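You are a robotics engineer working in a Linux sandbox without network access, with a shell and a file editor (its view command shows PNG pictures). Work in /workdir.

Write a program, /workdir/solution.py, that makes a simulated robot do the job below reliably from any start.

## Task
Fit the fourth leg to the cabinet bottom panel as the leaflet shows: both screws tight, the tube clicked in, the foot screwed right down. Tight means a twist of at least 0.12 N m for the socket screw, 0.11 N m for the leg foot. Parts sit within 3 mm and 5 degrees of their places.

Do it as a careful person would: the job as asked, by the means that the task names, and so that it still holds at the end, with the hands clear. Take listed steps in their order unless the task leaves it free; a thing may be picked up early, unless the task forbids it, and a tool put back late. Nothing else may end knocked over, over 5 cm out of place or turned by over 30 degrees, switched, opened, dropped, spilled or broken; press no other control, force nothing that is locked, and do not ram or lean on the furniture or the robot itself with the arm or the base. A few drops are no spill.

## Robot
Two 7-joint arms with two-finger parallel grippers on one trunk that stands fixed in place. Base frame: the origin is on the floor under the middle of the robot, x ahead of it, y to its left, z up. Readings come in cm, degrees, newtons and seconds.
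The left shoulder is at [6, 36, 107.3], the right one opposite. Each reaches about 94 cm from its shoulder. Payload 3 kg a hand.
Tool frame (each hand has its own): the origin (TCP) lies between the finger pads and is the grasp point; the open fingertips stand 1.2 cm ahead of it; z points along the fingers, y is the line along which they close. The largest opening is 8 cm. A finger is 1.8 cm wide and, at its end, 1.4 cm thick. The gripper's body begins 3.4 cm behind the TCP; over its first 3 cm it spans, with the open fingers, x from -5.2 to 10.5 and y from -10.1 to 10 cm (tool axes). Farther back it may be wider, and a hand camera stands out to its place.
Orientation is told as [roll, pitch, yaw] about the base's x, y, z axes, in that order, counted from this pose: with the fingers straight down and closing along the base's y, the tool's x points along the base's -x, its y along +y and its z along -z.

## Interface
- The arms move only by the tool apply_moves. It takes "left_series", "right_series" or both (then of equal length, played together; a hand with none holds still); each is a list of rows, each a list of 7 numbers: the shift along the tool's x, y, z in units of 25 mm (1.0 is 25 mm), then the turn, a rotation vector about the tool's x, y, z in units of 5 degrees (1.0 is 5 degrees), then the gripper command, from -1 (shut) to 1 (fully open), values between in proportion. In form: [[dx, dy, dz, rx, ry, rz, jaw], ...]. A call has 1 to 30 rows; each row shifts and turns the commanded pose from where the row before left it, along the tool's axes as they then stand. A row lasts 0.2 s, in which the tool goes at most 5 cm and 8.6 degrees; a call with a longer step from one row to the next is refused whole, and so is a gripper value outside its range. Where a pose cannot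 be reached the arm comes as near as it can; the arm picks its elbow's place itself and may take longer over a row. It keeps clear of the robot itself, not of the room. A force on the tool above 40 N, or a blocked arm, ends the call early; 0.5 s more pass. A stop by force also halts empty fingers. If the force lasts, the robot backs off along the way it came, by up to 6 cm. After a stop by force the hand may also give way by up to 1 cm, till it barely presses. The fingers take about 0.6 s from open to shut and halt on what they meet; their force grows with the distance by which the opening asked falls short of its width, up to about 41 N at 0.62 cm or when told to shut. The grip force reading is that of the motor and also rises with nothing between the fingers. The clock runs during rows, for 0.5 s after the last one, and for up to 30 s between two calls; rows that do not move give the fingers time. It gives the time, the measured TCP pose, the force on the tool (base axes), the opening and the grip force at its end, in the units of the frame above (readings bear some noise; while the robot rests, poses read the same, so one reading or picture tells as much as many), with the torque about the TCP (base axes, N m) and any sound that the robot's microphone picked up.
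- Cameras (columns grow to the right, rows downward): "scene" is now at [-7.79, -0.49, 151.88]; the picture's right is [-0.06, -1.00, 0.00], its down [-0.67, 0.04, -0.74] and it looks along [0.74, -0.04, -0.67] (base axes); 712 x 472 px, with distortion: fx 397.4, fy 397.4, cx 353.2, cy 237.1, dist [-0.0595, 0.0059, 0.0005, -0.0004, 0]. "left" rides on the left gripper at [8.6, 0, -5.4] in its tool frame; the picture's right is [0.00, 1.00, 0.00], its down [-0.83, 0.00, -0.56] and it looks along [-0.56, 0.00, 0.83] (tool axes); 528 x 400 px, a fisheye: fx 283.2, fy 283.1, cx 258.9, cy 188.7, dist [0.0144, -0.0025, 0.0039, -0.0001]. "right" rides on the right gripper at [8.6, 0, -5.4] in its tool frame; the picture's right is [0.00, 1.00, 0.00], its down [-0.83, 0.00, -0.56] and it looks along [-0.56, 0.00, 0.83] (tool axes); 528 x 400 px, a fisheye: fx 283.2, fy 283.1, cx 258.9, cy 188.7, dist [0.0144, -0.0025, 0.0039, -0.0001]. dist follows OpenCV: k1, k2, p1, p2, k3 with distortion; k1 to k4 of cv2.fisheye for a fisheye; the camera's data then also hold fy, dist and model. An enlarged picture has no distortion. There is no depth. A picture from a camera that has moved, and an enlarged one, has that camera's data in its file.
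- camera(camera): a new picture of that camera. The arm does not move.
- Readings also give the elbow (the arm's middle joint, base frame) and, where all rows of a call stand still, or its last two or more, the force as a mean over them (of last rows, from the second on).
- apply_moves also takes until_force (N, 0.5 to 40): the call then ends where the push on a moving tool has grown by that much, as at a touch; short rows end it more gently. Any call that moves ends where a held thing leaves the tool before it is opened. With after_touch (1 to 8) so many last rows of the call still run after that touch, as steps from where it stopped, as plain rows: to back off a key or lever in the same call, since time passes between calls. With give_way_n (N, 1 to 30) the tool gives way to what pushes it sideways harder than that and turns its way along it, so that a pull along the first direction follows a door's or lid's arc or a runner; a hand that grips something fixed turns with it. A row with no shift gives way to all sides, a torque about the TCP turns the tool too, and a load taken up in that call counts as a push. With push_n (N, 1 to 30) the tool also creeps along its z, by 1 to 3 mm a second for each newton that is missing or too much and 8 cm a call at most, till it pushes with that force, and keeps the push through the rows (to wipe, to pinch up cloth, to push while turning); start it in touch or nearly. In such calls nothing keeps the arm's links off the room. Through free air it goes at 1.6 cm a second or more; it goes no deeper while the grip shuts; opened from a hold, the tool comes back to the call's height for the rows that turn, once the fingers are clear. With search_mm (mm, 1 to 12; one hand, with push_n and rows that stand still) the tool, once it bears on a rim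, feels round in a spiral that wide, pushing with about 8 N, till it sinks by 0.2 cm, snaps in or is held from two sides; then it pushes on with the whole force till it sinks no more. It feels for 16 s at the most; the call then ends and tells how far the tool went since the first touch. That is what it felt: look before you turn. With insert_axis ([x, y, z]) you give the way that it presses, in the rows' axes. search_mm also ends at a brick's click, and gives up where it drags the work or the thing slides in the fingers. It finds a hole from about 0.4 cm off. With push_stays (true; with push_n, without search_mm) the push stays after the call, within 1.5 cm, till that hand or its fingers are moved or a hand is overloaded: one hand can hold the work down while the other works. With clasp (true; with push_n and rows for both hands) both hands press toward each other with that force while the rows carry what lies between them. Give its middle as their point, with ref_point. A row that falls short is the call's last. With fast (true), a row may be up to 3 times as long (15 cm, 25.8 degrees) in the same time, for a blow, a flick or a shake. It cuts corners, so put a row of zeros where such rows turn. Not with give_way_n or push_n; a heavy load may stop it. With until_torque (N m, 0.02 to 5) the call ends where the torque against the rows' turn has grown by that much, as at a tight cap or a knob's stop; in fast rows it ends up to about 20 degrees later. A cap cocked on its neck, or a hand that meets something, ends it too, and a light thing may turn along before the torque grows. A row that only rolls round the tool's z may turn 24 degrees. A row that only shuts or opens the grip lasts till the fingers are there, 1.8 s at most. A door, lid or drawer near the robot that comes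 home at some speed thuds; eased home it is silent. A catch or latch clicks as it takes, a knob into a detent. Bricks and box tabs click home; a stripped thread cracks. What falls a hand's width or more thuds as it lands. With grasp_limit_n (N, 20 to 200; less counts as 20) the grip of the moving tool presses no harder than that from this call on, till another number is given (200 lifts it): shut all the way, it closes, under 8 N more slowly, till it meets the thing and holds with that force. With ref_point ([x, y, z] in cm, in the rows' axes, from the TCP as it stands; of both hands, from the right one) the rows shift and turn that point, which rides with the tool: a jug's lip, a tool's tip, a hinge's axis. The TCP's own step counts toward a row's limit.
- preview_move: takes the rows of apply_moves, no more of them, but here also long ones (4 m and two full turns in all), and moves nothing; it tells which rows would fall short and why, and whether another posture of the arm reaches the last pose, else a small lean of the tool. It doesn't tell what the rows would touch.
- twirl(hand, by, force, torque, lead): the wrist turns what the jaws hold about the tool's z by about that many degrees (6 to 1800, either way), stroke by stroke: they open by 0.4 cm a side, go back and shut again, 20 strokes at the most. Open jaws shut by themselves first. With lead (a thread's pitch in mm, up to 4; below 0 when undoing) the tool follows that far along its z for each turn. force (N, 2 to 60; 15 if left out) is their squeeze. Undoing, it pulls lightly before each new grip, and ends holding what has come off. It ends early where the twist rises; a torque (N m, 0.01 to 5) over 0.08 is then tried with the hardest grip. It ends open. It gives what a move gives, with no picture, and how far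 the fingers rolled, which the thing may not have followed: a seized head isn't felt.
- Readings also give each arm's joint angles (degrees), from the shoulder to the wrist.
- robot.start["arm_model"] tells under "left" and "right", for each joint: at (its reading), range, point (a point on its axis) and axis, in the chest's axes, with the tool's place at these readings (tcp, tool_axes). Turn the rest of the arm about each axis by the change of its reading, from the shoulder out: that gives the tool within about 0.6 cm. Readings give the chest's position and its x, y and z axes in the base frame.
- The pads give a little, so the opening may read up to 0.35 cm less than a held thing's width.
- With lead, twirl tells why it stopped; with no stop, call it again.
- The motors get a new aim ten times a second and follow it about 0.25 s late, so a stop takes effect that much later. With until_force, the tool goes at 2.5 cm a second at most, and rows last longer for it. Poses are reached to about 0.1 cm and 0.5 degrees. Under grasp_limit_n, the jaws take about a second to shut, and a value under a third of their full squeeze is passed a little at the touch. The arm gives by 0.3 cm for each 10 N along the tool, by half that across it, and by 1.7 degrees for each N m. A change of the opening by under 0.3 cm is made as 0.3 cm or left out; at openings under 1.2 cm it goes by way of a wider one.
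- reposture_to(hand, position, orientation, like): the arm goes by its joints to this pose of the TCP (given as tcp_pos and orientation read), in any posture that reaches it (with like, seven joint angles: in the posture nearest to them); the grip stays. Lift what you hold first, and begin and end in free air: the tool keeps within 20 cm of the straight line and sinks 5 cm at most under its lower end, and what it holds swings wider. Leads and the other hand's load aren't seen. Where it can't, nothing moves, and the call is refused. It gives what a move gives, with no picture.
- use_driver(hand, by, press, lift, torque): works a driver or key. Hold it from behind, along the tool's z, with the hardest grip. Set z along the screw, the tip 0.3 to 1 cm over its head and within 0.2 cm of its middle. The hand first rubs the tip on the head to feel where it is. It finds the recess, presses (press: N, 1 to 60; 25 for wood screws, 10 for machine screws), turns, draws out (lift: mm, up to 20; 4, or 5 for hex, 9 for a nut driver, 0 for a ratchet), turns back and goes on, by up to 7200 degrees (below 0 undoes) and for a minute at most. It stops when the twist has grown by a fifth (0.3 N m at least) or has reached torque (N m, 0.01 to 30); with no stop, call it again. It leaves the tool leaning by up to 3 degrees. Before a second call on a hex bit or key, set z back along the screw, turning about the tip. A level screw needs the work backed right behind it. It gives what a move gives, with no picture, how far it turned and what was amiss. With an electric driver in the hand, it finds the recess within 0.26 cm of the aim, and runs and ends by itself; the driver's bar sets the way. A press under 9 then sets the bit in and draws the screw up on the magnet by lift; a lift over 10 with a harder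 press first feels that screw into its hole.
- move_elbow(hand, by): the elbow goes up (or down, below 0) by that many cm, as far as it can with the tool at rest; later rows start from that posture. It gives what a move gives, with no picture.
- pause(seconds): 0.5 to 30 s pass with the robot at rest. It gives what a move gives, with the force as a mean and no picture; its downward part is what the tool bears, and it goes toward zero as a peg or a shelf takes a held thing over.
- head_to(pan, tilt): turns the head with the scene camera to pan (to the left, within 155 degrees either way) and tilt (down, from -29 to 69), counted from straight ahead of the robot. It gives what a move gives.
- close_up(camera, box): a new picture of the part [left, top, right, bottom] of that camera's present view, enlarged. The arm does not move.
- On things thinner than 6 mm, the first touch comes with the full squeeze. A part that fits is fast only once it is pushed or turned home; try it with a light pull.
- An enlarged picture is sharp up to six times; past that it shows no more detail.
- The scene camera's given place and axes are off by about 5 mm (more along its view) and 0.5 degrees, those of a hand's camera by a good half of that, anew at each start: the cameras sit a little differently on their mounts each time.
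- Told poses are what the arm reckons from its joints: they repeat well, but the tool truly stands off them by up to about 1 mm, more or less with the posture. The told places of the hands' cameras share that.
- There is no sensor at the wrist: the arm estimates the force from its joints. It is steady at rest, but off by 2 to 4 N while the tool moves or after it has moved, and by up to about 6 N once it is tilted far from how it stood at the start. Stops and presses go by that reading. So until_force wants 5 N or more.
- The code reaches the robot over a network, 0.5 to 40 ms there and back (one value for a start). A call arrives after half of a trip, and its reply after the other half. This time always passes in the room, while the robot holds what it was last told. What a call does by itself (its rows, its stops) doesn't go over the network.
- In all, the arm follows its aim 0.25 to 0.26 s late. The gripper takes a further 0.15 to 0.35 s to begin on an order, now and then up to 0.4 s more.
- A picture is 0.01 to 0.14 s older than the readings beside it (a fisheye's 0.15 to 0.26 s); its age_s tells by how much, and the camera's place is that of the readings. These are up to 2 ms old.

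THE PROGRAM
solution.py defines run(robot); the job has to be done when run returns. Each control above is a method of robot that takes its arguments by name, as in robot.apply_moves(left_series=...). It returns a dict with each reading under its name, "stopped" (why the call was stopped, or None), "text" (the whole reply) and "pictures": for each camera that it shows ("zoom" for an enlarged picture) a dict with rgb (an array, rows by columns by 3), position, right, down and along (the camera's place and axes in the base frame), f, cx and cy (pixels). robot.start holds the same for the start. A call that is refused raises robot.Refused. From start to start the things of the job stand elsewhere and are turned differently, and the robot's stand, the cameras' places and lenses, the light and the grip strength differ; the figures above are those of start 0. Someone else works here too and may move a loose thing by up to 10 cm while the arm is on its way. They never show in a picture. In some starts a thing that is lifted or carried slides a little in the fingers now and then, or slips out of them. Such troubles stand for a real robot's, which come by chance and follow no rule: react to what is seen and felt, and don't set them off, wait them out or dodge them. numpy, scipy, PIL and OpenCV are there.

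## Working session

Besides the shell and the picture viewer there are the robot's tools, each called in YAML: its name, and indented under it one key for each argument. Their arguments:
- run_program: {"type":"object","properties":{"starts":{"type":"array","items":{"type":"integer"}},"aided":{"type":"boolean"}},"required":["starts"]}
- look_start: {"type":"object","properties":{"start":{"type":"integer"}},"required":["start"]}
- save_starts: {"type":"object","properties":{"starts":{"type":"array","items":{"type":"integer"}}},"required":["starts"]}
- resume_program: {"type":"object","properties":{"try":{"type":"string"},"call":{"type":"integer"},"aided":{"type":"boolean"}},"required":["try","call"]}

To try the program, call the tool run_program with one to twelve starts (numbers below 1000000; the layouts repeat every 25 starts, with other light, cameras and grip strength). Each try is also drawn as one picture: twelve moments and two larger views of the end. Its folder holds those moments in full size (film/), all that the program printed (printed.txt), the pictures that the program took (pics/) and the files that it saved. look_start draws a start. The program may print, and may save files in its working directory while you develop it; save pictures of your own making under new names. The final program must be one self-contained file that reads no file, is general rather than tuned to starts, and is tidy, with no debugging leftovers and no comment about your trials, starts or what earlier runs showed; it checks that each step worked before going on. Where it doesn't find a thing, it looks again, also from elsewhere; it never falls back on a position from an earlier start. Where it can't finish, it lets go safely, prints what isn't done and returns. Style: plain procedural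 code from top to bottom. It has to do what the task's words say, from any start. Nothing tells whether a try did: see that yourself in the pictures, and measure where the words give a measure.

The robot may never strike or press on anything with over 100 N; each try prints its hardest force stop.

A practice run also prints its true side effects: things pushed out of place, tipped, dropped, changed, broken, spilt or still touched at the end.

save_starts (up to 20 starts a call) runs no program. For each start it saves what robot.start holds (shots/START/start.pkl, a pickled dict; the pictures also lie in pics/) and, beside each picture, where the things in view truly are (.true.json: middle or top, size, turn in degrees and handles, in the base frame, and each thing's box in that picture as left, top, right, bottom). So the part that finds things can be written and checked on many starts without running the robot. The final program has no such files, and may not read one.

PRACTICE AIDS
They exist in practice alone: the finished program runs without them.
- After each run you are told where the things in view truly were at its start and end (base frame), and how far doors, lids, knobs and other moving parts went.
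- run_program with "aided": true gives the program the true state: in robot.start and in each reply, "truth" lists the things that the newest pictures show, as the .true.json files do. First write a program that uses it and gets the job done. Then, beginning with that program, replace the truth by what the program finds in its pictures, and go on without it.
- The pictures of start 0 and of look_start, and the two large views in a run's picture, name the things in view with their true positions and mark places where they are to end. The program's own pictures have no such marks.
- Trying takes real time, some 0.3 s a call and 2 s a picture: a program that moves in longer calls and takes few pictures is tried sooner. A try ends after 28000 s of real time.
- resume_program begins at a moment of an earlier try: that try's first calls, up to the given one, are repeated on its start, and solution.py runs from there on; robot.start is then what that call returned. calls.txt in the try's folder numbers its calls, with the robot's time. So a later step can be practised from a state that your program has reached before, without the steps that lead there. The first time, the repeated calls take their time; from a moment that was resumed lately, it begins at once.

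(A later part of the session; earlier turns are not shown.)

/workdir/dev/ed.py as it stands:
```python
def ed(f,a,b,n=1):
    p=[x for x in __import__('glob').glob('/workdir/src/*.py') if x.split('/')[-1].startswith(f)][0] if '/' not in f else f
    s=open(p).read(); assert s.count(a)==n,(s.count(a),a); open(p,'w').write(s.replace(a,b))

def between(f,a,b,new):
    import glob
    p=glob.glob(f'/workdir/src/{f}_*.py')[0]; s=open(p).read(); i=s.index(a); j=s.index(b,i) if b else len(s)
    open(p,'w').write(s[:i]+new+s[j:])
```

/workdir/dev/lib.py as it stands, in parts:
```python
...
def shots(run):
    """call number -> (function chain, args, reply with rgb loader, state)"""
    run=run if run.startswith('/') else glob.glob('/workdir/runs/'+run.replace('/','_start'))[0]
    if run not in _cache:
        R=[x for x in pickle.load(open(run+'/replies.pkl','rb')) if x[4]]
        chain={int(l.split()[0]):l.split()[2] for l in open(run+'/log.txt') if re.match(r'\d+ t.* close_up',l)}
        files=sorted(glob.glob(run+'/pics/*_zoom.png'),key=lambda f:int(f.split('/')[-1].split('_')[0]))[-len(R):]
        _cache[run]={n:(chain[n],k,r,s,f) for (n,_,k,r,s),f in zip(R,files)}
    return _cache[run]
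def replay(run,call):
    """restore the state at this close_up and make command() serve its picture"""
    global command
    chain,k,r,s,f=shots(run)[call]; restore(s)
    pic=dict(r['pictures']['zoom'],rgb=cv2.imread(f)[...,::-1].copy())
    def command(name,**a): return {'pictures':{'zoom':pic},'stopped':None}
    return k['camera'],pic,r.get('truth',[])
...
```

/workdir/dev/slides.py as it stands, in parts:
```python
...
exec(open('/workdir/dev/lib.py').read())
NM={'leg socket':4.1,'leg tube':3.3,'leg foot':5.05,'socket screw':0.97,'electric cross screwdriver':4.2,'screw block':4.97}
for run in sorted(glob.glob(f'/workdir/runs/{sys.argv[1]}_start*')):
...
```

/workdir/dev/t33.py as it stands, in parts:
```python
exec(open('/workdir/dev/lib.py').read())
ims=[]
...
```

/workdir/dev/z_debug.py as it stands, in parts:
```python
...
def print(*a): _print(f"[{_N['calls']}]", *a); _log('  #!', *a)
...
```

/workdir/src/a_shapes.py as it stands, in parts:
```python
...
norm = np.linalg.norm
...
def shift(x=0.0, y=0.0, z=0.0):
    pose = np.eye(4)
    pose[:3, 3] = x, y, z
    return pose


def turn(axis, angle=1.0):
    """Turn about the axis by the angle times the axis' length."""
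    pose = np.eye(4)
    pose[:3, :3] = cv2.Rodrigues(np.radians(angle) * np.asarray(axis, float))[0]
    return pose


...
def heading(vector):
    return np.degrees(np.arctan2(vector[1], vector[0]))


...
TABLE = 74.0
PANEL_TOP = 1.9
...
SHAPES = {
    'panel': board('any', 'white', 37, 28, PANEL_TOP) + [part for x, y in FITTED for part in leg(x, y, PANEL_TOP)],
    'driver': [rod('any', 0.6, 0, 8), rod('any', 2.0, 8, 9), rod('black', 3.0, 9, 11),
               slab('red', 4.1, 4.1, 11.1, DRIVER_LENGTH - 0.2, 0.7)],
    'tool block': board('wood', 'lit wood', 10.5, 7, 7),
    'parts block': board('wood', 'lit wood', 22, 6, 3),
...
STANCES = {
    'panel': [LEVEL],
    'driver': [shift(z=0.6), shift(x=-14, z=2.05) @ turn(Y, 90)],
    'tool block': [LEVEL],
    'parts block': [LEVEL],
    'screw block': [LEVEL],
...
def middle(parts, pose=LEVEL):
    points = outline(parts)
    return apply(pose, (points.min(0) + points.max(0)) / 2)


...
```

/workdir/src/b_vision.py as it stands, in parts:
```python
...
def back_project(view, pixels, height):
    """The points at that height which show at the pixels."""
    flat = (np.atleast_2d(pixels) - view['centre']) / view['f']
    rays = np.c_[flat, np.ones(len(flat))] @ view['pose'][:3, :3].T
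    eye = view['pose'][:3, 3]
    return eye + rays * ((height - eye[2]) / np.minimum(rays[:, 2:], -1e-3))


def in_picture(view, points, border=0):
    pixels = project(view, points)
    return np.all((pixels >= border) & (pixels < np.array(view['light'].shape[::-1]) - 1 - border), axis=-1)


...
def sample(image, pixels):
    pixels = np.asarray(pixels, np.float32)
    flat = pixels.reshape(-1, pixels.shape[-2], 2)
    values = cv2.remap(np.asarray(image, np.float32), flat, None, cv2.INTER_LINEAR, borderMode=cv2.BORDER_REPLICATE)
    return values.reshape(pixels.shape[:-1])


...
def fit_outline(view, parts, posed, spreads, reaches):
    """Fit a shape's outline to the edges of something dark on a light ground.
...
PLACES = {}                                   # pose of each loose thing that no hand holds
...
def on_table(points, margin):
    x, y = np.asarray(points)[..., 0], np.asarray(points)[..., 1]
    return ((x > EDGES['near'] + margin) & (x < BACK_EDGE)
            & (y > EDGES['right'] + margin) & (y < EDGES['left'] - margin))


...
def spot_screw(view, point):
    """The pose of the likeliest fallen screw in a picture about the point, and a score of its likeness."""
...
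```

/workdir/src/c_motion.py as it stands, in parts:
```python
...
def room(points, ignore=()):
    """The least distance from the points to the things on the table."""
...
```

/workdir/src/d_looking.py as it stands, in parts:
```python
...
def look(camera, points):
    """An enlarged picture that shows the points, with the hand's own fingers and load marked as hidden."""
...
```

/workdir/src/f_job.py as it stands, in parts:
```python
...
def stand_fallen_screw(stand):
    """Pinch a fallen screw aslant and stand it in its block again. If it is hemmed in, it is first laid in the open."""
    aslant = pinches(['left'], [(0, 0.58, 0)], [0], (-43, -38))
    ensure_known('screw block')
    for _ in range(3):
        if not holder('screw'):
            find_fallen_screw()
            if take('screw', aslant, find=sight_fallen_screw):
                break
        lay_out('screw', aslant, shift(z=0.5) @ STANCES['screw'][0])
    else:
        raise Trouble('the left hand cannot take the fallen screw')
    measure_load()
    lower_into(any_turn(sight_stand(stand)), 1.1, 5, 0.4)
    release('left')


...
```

View /workdir/my/a.png

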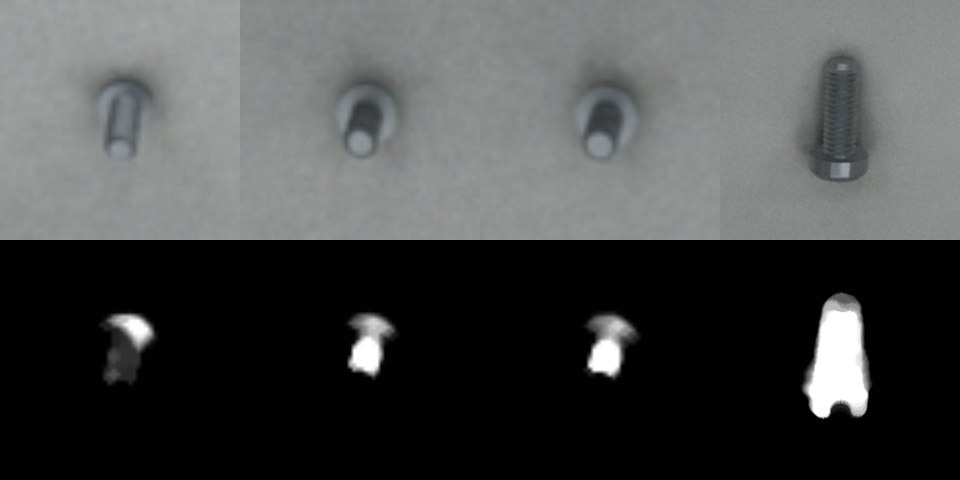

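```bash
cd /workdir; cat > /tmp/e6.py <<'E'
exec(open('/workdir/dev/ed.py').read())
between('b', "        if 0.55 < radius < 1.9 and", "                pose, edged = fit_outline(blobs", '''        whole = in_picture(view, rim + 0.4 * Z, 3).all() and sample(known, contour[:, 0]).mean() < 0.6
        if whole and 0.35 < radius < 1.0 and height in (0, PANEL_TOP) and room(np.array([spot + 1.5 * Z]), ['screw']) > 1.4:
            # Of a screw that stands on its head, no more than a small blob shows.
            if on_table(spot, 1) and norm(spot[:2] - point[:2]) < 12:
                fits.append((shift(*spot) @ STANCES['screw'][1], 0.23))
        if whole and 0.7 < radius < 1.9:
            axis = heading(np.linalg.svd(rim - spot, full_matrices=False)[2][0])
            for angle in (axis, axis + 180):
                pose = shift(*spot) @ turn(Z, angle) @ STANCES['screw'][0]
''')
E
python3 /tmp/e6.py; cat > dev/t32.py <<'E'
exec(open('/workdir/dev/lib.py').read())
for run in sorted(glob.glob('/workdir/runs/0[34]*_start*')):
  if not os.path.exists(run+'/replies.pkl') or 'find_fallen_screw' not in open(run+'/log.txt').read(): continue
  sh=shots(run); k=0; out=[]
  for c in sh:
    if sh[c][0].endswith(('find_fallen_screw>look','sight_fallen_screw>look')) and k<24:
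        k+=1
        try: cam,pic,truth=replay(run,c)
        except Exception as e: continue
        v=look(cam,np.array([[70,0,74.]])); PLACES.pop('screw',None)
        pt=back_project(v,v['centre']*0+np.array(v['light'].shape[::-1])/2,TABLE)[0]
        pose,l=spot_screw(v,pt)
        ts=[(t['centre'],t['tilt']) for t in truth if t['name']=='socket screw' and t['tilt']>30]
        if l>0.2:
            m=middle(SHAPES['screw'],pose); d=min([norm(m[:2]-t[0][:2]) for t in ts],default=99)
            out.append(f"{c}:{'H' if pose[2,2]<-.5 else 'L'}{'' if d<0.7 else '!%.0f'%d}{'*' if d<1.5 and (ts[0][1]>150)!=(pose[2,2]<-.5) else ''}")
        else: out.append('-')
  print(run[-12:],' '.join(out))
E
python3 dev/t32.py
```

```text
037_start131 - - - - - - - - 158:L - - - 174:H* - - 194:L!25 - - - - - - - -
037_start132 120:L 124:L 128:L - - - 198:L!10 202:L - - 214:L 218:L - 226:L!10 230:L 234:L - - 246:L - - 258:L!11 - -
037_start134 160:L 164:L 168:L - - 188:L 192:L 196:L 200:L!17 - 208:L 212:L - 220:L 224:L 239:L - - - 306:L - 314:L!19 - -
038_start134 - - - 314:L 318:L 330:L 334:L 346:L 350:L 362:L 366:L
039_start134 - - - 314:L 318:L 324:L 345:L 349:L - 375:H* 379:L 383:L 404:L 408:L 412:L - 439:L 443:L -
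040_start131 - - 126:L 130:L 136:L 154:L
040_start132 - 152:H!31 - 160:L 164:L 168:L
040_start134 - 191:L 195:L 199:L 215:L
040_start135 144:L 148:L 152:L 168:L
040_start137 - - 180:L 184:L 196:L 200:L 212:L 216:L 229:L 233:L
044_start156 147:L 151:L 155:L 159:L - - 188:H 192:H!24 196:H 200:H 204:H - 212:H 216:H 220:H - - - - 240:L!32 - - - -
044_start157 - 131:L!99 - 139:L 143:L 147:L 164:L 168:L 172:L 187:L 191:L 195:L
044_start159 - 172:L 176:L 198:L 202:L 206:L 232:L 236:L 240:L 260:L 264:L 268:L 289:H* 293:L 297:L 312:H* 316:L 320:H* 337:L 341:L 345:L
044_start160 122:L 126:L 130:L 146:L 150:L 154:L
```

```bash
cd /workdir; wc -l src/*.py; cat src/a_shapes.py src/c_motion.py
```

```text
   204 src/a_shapes.py
   460 src/b_vision.py
   307 src/c_motion.py
   381 src/d_looking.py
   446 src/e_handling.py
   492 src/f_job.py
  2290 total
"""Fit the fourth levelling leg to the cabinet bottom panel.

The left hand assembles: socket, two screws, tube, foot. The right hand fetches what the
left one cannot reach. Things are found by fitting their shapes to the pictures.
Lengths are in cm and angles in degrees; a pose is a 4 x 4 matrix in the base frame.
"""
import contextlib
import functools
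import heapq
import itertools

import cv2
import numpy as np
from scipy.optimize import least_squares, minimize
from scipy.spatial.transform import Rotation

# ---------------------------------------------------------------- poses

X, Y, Z = np.eye(3)
inv = np.linalg.inv
norm = np.linalg.norm


def unit(vector):
    return np.asarray(vector, float) / max(norm(vector), 1e-9)


def shift(x=0.0, y=0.0, z=0.0):
    pose = np.eye(4)
    pose[:3, 3] = x, y, z
    return pose


def turn(axis, angle=1.0):
    """Turn about the axis by the angle times the axis' length."""
    pose = np.eye(4)
    pose[:3, :3] = cv2.Rodrigues(np.radians(angle) * np.asarray(axis, float))[0]
    return pose


def turn_vector(pose):
    return np.degrees(Rotation.from_matrix(pose[:3, :3]).as_rotvec())


def swing(source, target):
    """The smallest turn that takes one direction to another."""
    return turn(unit(np.cross(source, target)), angle_between(source, target))


def angle_between(a, b):
    return np.degrees(np.arctan2(norm(np.cross(a, b)), np.dot(a, b)))


def apply(pose, points):
    return np.asarray(points) @ pose[:3, :3].T + pose[:3, 3]


def about(point, motion):
    """The motion, taken about the given point instead of the origin."""
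    return shift(*point) @ motion @ shift(*-np.asarray(point))


def heading(vector):
    return np.degrees(np.arctan2(vector[1], vector[0]))


def wrap(angle, period=360):
    return (angle + period / 2) % period - period / 2


def distance(a, b):
    return norm(a[:3, 3] - b[:3, 3])


def turn_between(a, b):
    return norm(turn_vector(inv(a) @ b))


def grid(x_range, y_range, step):
    return np.mgrid[x_range[0]:x_range[1]:step, y_range[0]:y_range[1]:step].reshape(2, -1).T


# ---------------------------------------------------------------- shapes

TABLE = 74.0
PANEL_TOP = 1.9
SEAT = shift(12.2, -8.75, PANEL_TOP)          # the free socket's place on the panel
FITTED = [(-12.2, -8.75), (-12.2, 8.75), (12.2, 8.75)]
PEG_HOLES = [(0, -1.2, 0), (0, 1.2, 0)]
SCREW_HOLES = [(-3.3, 0, 0), (3.3, 0, 0)]
SCREW_STANDS = [(-2.5, 0, 2.2), (2.5, 0, 2.2)]  # where the screws' tips are in their block
PEG, PLATE, BOSS = 0.9, 0.5, 2.6              # heights of the socket, from the underside of its plate
TUBE_LENGTH, FOOT_HEIGHT, SCREW_LENGTH, DRIVER_LENGTH = 7.5, 4.1, 2.1, 22.0
THREAD_LENGTH = 1.8
TUBE_TOP = PLATE + TUBE_LENGTH                # heights of a fitted leg over the panel
LEG_HEIGHT = TUBE_TOP + FOOT_HEIGHT - THREAD_LENGTH


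def slab(colour, length, width, bottom, top, corner=0.0, x=0.0, y=0.0):
    """A box with rounded upright edges, with points on its edges and points inside it."""
    middle = np.array([x, y, (bottom + top) / 2])
    half = np.array([length, width, top - bottom]) / 2
    rim = []
    for quarter, signs in enumerate(((1, 1), (-1, 1), (-1, -1), (1, -1))):
        for angle in np.linspace(0, np.pi / 2, 7 if corner else 1) + quarter * np.pi / 2:
            rim.append((half[:2] - corner) * signs + corner * np.array([np.cos(angle), np.sin(angle)]))
    edges = np.array([(*point, z) for point in rim for z in (-half[2], half[2])])
    steps = [np.linspace(-1, 1, int(min(2 + size / 1.5, 7))) * max(size - 0.25 - 0.3 * corner, 0) for size in half]
    inner = np.unique(list(itertools.product(*steps)), axis=0)
    return dict(colour=colour, middle=middle, half=half, corner=corner, outline=edges + middle, inner=inner + middle)


def rod(colour, diameter, bottom, top, x=0.0, y=0.0):
    return slab(colour, diameter, diameter, bottom, top, diameter / 2, x, y)


def board(side, face, length, width, height):
    return [slab(side, length, width, 0, height), slab(face, length, width, height - 0.01, height)]


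def leg(x=0.0, y=0.0, z=0.0):
    """Plate, boss, tube and foot of a fitted leg."""
    return [slab('black', 8.8, 4.8, z, z + PLATE, 0.8, x, y), rod('black', 4.1, z + PLATE, z + BOSS, x, y),
            rod('any', 3.4, z + BOSS, z + TUBE_TOP, x, y), rod('black', 5.1, z + LEG_HEIGHT - 1.2, z + LEG_HEIGHT, x, y)]


# Each thing is a list of parts, stacked along its z. The socket's origin is under its
# plate, the driver's and the screw's at the tip, the foot's at the end of its stud. The tube's
# origin is its middle, and its z points to the countersunk end, which takes the foot.
SHAPES = {
    'panel': board('any', 'white', 37, 28, PANEL_TOP) + [part for x, y in FITTED for part in leg(x, y, PANEL_TOP)],
    'driver': [rod('any', 0.6, 0, 8), rod('any', 2.0, 8, 9), rod('black', 3.0, 9, 11),
               slab('red', 4.1, 4.1, 11.1, DRIVER_LENGTH - 0.2, 0.7)],
    'tool block': board('wood', 'lit wood', 10.5, 7, 7),
    'parts block': board('wood', 'lit wood', 22, 6, 3),
    'screw block': board('wood', 'lit wood', 10, 5, 3),
    'screwdriver': [rod('any', 0.6, -15.7, -4.7), rod('orange', 2.5, -5.3, -3.3),
                    rod('orange', 2.9, 3.1, 4.7), rod('black', 3.1, -3.3, 3.1)],
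    'socket': leg()[:2],
    'foot': [rod('black', 2.1, 0, THREAD_LENGTH), rod('black', 2.9, THREAD_LENGTH, 2.9),
             rod('black', 5.1, 2.9, FOOT_HEIGHT)],
    'tube': [rod('grey', 3.4, -TUBE_LENGTH / 2, TUBE_LENGTH / 2)],
    'screw': [rod('steel', 0.38, 0, 0.15), rod('steel', 0.57, 0.15, 1.6),
              rod('steel', 1.05, 1.6, 1.95), rod('steel', 0.87, 1.95, SCREW_LENGTH)],
}

# The end of the driver, with its point.
BIT = [rod('any', 0.55, 0.8, 2.5), rod('any', 0.65, 2.5, 4.0)]
BIT[0]['outline'] = np.vstack([BIT[0]['outline'], (0, 0, 0)])

# The edges, as radius and depth, that show on the tube's two ends.
COUNTERSUNK_END = [(1.7, 0), (1.28, 0), (1.175, 0.12)]
CHAMFERED_END = [(1.6, 0), (1.175, 0)]

# The ways in which each thing rests on a level top, before it is turned about the upright and shifted.
LEVEL = np.eye(4)
STANCES = {
    'panel': [LEVEL],
    'driver': [shift(z=0.6), shift(x=-14, z=2.05) @ turn(Y, 90)],
    'tool block': [LEVEL],
    'parts block': [LEVEL],
    'screw block': [LEVEL],
    'screwdriver': [shift(z=1.5) @ turn(Y, 90)],
    'socket': [shift(z=0.95) @ turn(Y, 12.5), shift(z=PEG)],
    'foot': [LEVEL, shift(x=-2, z=0.85) @ turn(Y, 60), shift(x=-2, z=2.5) @ turn(Y, 90),
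             shift(z=FOOT_HEIGHT) @ turn(Y, 180)],
    'tube': [shift(z=1.7) @ turn(Y, 90), shift(z=TUBE_LENGTH / 2)],
    'screw': [shift(x=-1.17, z=0.24) @ turn(Y, 80), shift(z=SCREW_LENGTH) @ turn(Y, 180)],
}


def outline(parts, pose=LEVEL):
    return apply(pose, np.vstack([part['outline'] for part in parts]))


def middle(parts, pose=LEVEL):
    points = outline(parts)
    return apply(pose, (points.min(0) + points.max(0)) / 2)


def skin(parts, step=1.7):
    """Points spread over the parts' surfaces."""
    points = []
    for part in parts:
        half, corner = part['half'], part['corner']
        box = np.array(list(itertools.product(*[np.linspace(-size, size, int(2 * size / step) + 2) for size in half])))
        box = box[np.isclose(np.abs(box), half).any(1)]
        core = np.clip(box[:, :2], corner - half[:2], half[:2] - corner)
        beyond = box[:, :2] - core
        box[:, :2] = core + beyond * corner / np.maximum(norm(beyond, axis=1, keepdims=True), corner + 1e-9)
        points.append(box + part['middle'])
    return np.vstack(points)


def gaps(points, parts, pose):
    """Each point's distance from the parts; below zero inside them."""
    local = apply(inv(pose), points)[:, None]
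    corners = np.array([part['corner'] for part in parts])
    out = np.abs(local - [part['middle'] for part in parts]) - [part['half'] for part in parts]
    x, y, z = out[..., 0] + corners, out[..., 1] + corners, out[..., 2]
    side = np.hypot(np.maximum(x, 0), np.maximum(y, 0)) + np.minimum(np.maximum(x, y), 0) - corners
    return (np.hypot(np.maximum(side, 0), np.maximum(z, 0)) + np.minimum(np.maximum(side, z), 0)).min(1)


# ---------------------------------------------------------------- moving

class Trouble(Exception):
    """A step did not go as it should."""


class Slip(Trouble):
    """The load has left the hand."""


class BlockEmpty(Trouble):
    """No screw stands in the screw block."""


DOWN = turn(Y, 180)                           # the tool with its fingers straight down
SIDE = {'left': 1, 'right': -1}
OTHER = {'left': 'right', 'right': 'left'}
SHOULDER = {hand: np.array([6, 36 * side, 107.3]) for hand, side in SIDE.items()}
REACH = 71.0                                  # from the shoulder to the wrist, with the elbow still bent
HAND_BODY = [slab('any', 4.2, 20.4, -7, -3.4), slab('any', 6.4, 20.4, -11, -7), rod('any', 9.6, -24, -11),
             slab('any', 2.3, 3.6, -8, -4.5, x=-4.15), slab('any', 7.6, 3.2, -8.2, -4.9, x=7.4)]
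READINGS = {}                                 # the robot and its latest readings
OPENING = {'left': 8.0, 'right': 8.0}         # the openings last asked for


def command(name, **arguments):
    robot = READINGS['robot']
    try:
        reply = getattr(robot, name)(**arguments)
    except robot.Refused as refusal:
        raise Trouble(f'{name} was refused: {refusal}')
    READINGS.update(reply)
    return reply


def tool(hand):
    pose = shift(*READINGS[f'{hand}_tcp_pos'])
    pose[:3, :3] = Rotation.from_euler('xyz', READINGS[f'{hand}_orientation'], degrees=True).as_matrix()
    return pose @ DOWN


def width(hand):
    return READINGS[f'{hand}_grip_width']


def pointing(position, yaw=0.0, lean=0.0, roll=0.0):
    """A tool pose. With a lean above zero the camera's side goes down; a roll lowers one finger."""
    return shift(*position) @ turn(Z, yaw) @ turn(X, roll) @ turn(Y, -lean) @ DOWN


def fingers(opening):
    return [slab('any', length, thick, bottom, top, y=side * (opening + thick) / 2) for side in (-1, 1)
            for length, thick, bottom, top in ((1.3, 1.45, 0.8, 1.25), (1.8, 1.45, -0.7, 0.8), (2.0, 2.0, -2, -0.7),
                                               (2.2, 2.6, -3.4, -2))]


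@functools.lru_cache(None)
def hand_skin(opening):
    return skin(fingers(opening) + HAND_BODY)


@functools.lru_cache(None)
def thing_skin(name):
    return skin(SHAPES[name], 1.2)


def room(points, ignore=()):
    """The least distance from the points to the things on the table."""
    least = min(3.0, BACK_EDGE - points[:, 0].max())
    for name, pose in PLACES.items():
        if name not in ignore:
            corners = outline(SHAPES[name], pose)
            near = np.all((points > corners.min(0) - least) & (points < corners.max(0) + least), axis=1)
            if near.any():
                least = min(least, gaps(points[near], SHAPES[name], pose).min())
    return least


def clearance(hand, pose, opening, load=None, ignore=()):
    """The room that a hand and its load have at the pose. The table counts as a little farther off."""
    points = hand_skin(round(opening, 1))
    if load:
        points = np.vstack([points, apply(load[1], thing_skin(load[0]))])
    points = apply(pose, points)
    height = points[:, 2].min() - TABLE
    return min(room(points, ignore), 8 * height)


def stretch(hand, pose):
    """The distance from the shoulder to the wrist."""
    arm = pose[..., :3, 3] - 20.7 * pose[..., :3, 2] - SHOULDER[hand]
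    along = np.sum(arm * pose[..., :3, 2], axis=-1)
    return np.hypot(along, np.sqrt(np.sum(arm * arm, axis=-1) - along ** 2) - 8.8)


def posture(hand, pose, wrist=-45.0):
    """The pose as position, twist and lean, and about the angle that the last joint has in it.

    Of the twists that give this pose, the one is taken that brings the last joint nearest to wrist.
    """
    tilt = swing(-Z, pose[:3, 2])
    twist = heading(-(inv(tilt) @ pose)[:3, 0])
    azimuth = heading(apply(pose, [0, 0, -20.7]) - SHOULDER[hand])
    sideways = turn_vector(tilt) @ turn(Z, azimuth)[:3, 0]
    joint = SIDE[hand] * (twist - azimuth + 0.9 * sideways)
    turns = round((wrist - joint) / 360)
    lean = apply(turn(Z, -twist), turn_vector(tilt))
    return np.r_[pose[:3, 3], twist + 360 * turns * SIDE[hand], lean[:2]], joint + 360 * turns


def present_posture(hand):
    return posture(hand, tool(hand), READINGS[f'{hand}_joint angles'][6])[0]


def posture_pose(values):
    return shift(*values[:3]) @ turn(Z, values[3]) @ turn([*values[4:], 0]) @ DOWN


def effort(hand, pose):
    """A cost for poses near the arm's limits, infinite for those beyond them."""
    length = stretch(hand, pose)
    if length > REACH or angle_between(pose[:3, 2], -Z) > 63:
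        return np.inf
    off = abs(posture(hand, pose)[1] + 45)
    return np.inf if off > 146 else max(off - 115, 0) / 15 + 0.5 * max(length - REACH + 2.5, 0) ** 2


def repeats():
    """How often the latest trouble has come in the present step."""
    return TROUBLES.count(TROUBLES[-1]) if TROUBLES else 0


def strain(hand, poses, opening, load=None, ignore=(), needed=0.25):
    """A cost for poses that are hard to reach or have little room, infinite for impossible ones."""
    cost = max(effort(hand, pose) for pose in poses)
    least = 3.0
    for pose in poses:
        if cost == np.inf or least < needed:
            break
        least = min(least, clearance(hand, pose, opening, load, ignore))
    return np.inf if least < needed else cost + 8 * max(1.6 - least, 0) ** 2


def best_first(options, penalty):
    """Go through (cost, option) pairs in the order of cost plus penalty, which is reckoned only as needed."""
    heap = [(cost, number, False, option) for number, (cost, option) in enumerate(options) if cost < np.inf]
    heapq.heapify(heap)
    while heap:
        cost, number, rated, option = heapq.heappop(heap)
        if rated:
            yield cost, option
        elif (extra := penalty(option)) < np.inf:
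            heapq.heappush(heap, (cost + extra, number, True, option))


def detour(hand, pose):
    """A small cost for the way from the hand's present pose."""
    if stretch(hand, pose) > REACH:
        return np.inf
    way = posture(hand, pose)[0] - present_posture(hand)
    return min(norm(way[:3]), 10) / 10 + norm(way[3:]) / 90


def rows_along(hand, poses):
    steps = [inv(start) @ end for start, end in zip([tool(hand)] + poses, poses)]
    return [[*map(float, step[:3, 3] / 2.5), *map(float, turn_vector(step) / 5), OPENING[hand] / 4 - 1]
            for step in steps]


def lose(hand):
    """Note that the load has left the hand. Gives its name."""
    name, in_hand = HELD.pop(hand)
    LET_GO[name].append(middle(SHAPES[name], tool(hand) @ in_hand))
    return name


def follow(hand, rows, **options):
    """Play the rows. Gives the last reply; a stop that was not asked for is trouble."""
    for first in range(0, len(rows), 30):
        reply = command('apply_moves', **{f'{hand}_series': rows[first:first + 30]}, **options)
        stop = reply['stopped'] or ''
        if 'left the tool' in stop and hand in HELD:
            raise Slip(f'the {lose(hand)} slipped out of the {hand} hand')
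        if stop and not options:
            raise Trouble(stop)
        if stop:
            break
    return reply


def move(hand, goal, step=3.0, **options):
    """Go straight to the goal. Gives True if the move was ended by a touch."""
    start = tool(hand)
    way, rotation = goal[:3, 3] - start[:3, 3], turn_vector(goal @ inv(start))
    count = int(max(norm(way) / step, norm(rotation) / 8)) + 1
    poses = [shift(*way * share) @ about(start[:3, 3], turn(rotation, share)) @ start
             for share in np.linspace(0, 1, count + 1)[1:]]
    return bool(follow(hand, rows_along(hand, poses), **options)['stopped'])


def settle(hand, goal):
    """Go to the goal, and correct what the arm's readings show to be left."""
    for _ in range(3):
        move(hand, goal)
        if distance(tool(hand), goal) < 0.1 and turn_between(tool(hand), goal) < 0.6:
            return
    if distance(tool(hand), goal) > 0.3:
        raise Trouble(f'the {hand} hand does not reach its aim')


def set_opening(hand, opening, **options):
    OPENING[hand] = opening
    return follow(hand, [[0, 0, 0, 0, 0, 0, opening / 4 - 1]], **options)


def route(hand, goal, lift):
    """Poses on a way to the goal that rises by lift over the higher end and stays within reach."""
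    start, end = present_posture(hand), posture(hand, goal)[0]
    corners = [start, end]
    if lift is not None:
        top = max(start[2], end[2]) + lift
        corners[1:1] = [np.r_[corner[:2], top, corner[3:]] for corner in (start, end)]
    limit = max(REACH, stretch(hand, tool(hand)))
    poses = []
    for first, last in zip(corners, corners[1:]):
        way = last - first
        count = int(np.ceil(max(norm(way[:3]) / 4.2, norm(way[3:]) / 8)))
        for values in np.linspace(first, last, count + 1)[1:]:
            pose = posture_pose(values)
            inward = unit((SHOULDER[hand] - values[:3]) * [1, 1, 0])
            poses.append(shift(*inward * 1.1 * max(stretch(hand, pose) - limit, 0)) @ pose)
    return poses or [goal]


def within_reach(hand, poses):
    every = len(poses) // 28 + 1
    chosen = poses[every - 1:-2:every] + poses[-2:]
    reply = command('preview_move', **{f'{hand}_series': rows_along(hand, chosen)})
    return f'{hand} hand would fall short' not in reply


def travel(hand, goal, then=()):
    """Go to the goal over or past everything, if the arm can go on from there to the further poses.

    Gives False, without having moved, if there is no such way.
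    """
    opening, load = max(OPENING[hand], width(hand)), HELD.get(hand)
    other = OTHER[hand]
    blocking = [(fingers(width(other)) + HAND_BODY, tool(other))]
    if other in HELD:
        blocking.append((SHAPES[HELD[other][0]], tool(other) @ HELD[other][1]))

    def free(pose):
        points = apply(pose, hand_skin(round(opening, 1)))
        return min([clearance(hand, pose, opening, load)]
                   + [gaps(points, *thing).min() for thing in blocking if distance(pose, tool(other)) < 45])

    def clear(pose, margin):
        aside = [least - 0.3 + 0.15 * norm((pose - end)[:2, 3]) for end, least in ends]
        return free(pose) > min(margin, *aside)

    ends = [(pose, free(pose)) for pose in (tool(hand), goal)]
    previews = 0
    for margin, lift in itertools.product((2.0, 0.7), (None, 0, 3, 6, 10, 14, 19, 25)):
        poses = route(hand, goal, lift)
        if previews < 2 and all(clear(pose, margin) for pose in poses):
            previews += 1
            if within_reach(hand, poses + list(then)):
                follow(hand, rows_along(hand, poses))
                if distance(tool(hand), goal) > 1 or turn_between(tool(hand), goal) > 3:
                    move(hand, goal)
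                return True
    return False


def go(hand, goal):
    if not travel(hand, goal):
        raise Trouble(f'the {hand} hand finds no way')


def reposture(hand, pose, like):
    """Go to the pose by the joints, through free air, into the posture that is most like the given one."""
    orientation = Rotation.from_matrix((pose @ DOWN)[:3, :3]).as_euler('xyz', degrees=True)
    command('reposture_to', hand=hand, position=pose[:3, 3].tolist(), orientation=orientation.tolist(), like=like)


def park(hand):
    """Take the hand to the side, with its elbow up, out of the other arm's way and out of the head camera's view.

    A load is kept over the table.
    """
    spot = np.array([40, 55 * SIDE[hand], 104])
    if hand in HELD:
        name, in_hand = HELD[hand]
        drop = tool(hand)[2, 3] - outline(SHAPES[name], tool(hand) @ in_hand)[:, 2].min()
        spot = np.array([EDGES['near'] + 12, np.clip(spot[1], EDGES['right'] + 12, EDGES['left'] - 12), TABLE + 17 + drop])
    if norm(tool(hand)[:3, 3] - spot) > 3:
        _, _, _, twist, *lean = present_posture(hand)
        twist = np.clip(twist * SIDE[hand], -110, 90) * SIDE[hand]
        pose = posture_pose([*spot, twist, *(lean if hand in HELD else (0, 0))])
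        arrived = travel(hand, pose)
        if not arrived:
            move(hand, shift(z=max(spot[2] + 6 - tool(hand)[2, 3], 0)) @ tool(hand))
        joints = READINGS[f'{hand}_joint angles']
        if not arrived or max(abs(joints[2]), abs(joints[4])) > 50 and hand not in HELD:
            reposture(hand, pose, [30 * SIDE[hand], -15, 0, 140, 0, 25, posture(hand, pose)[1]])
```

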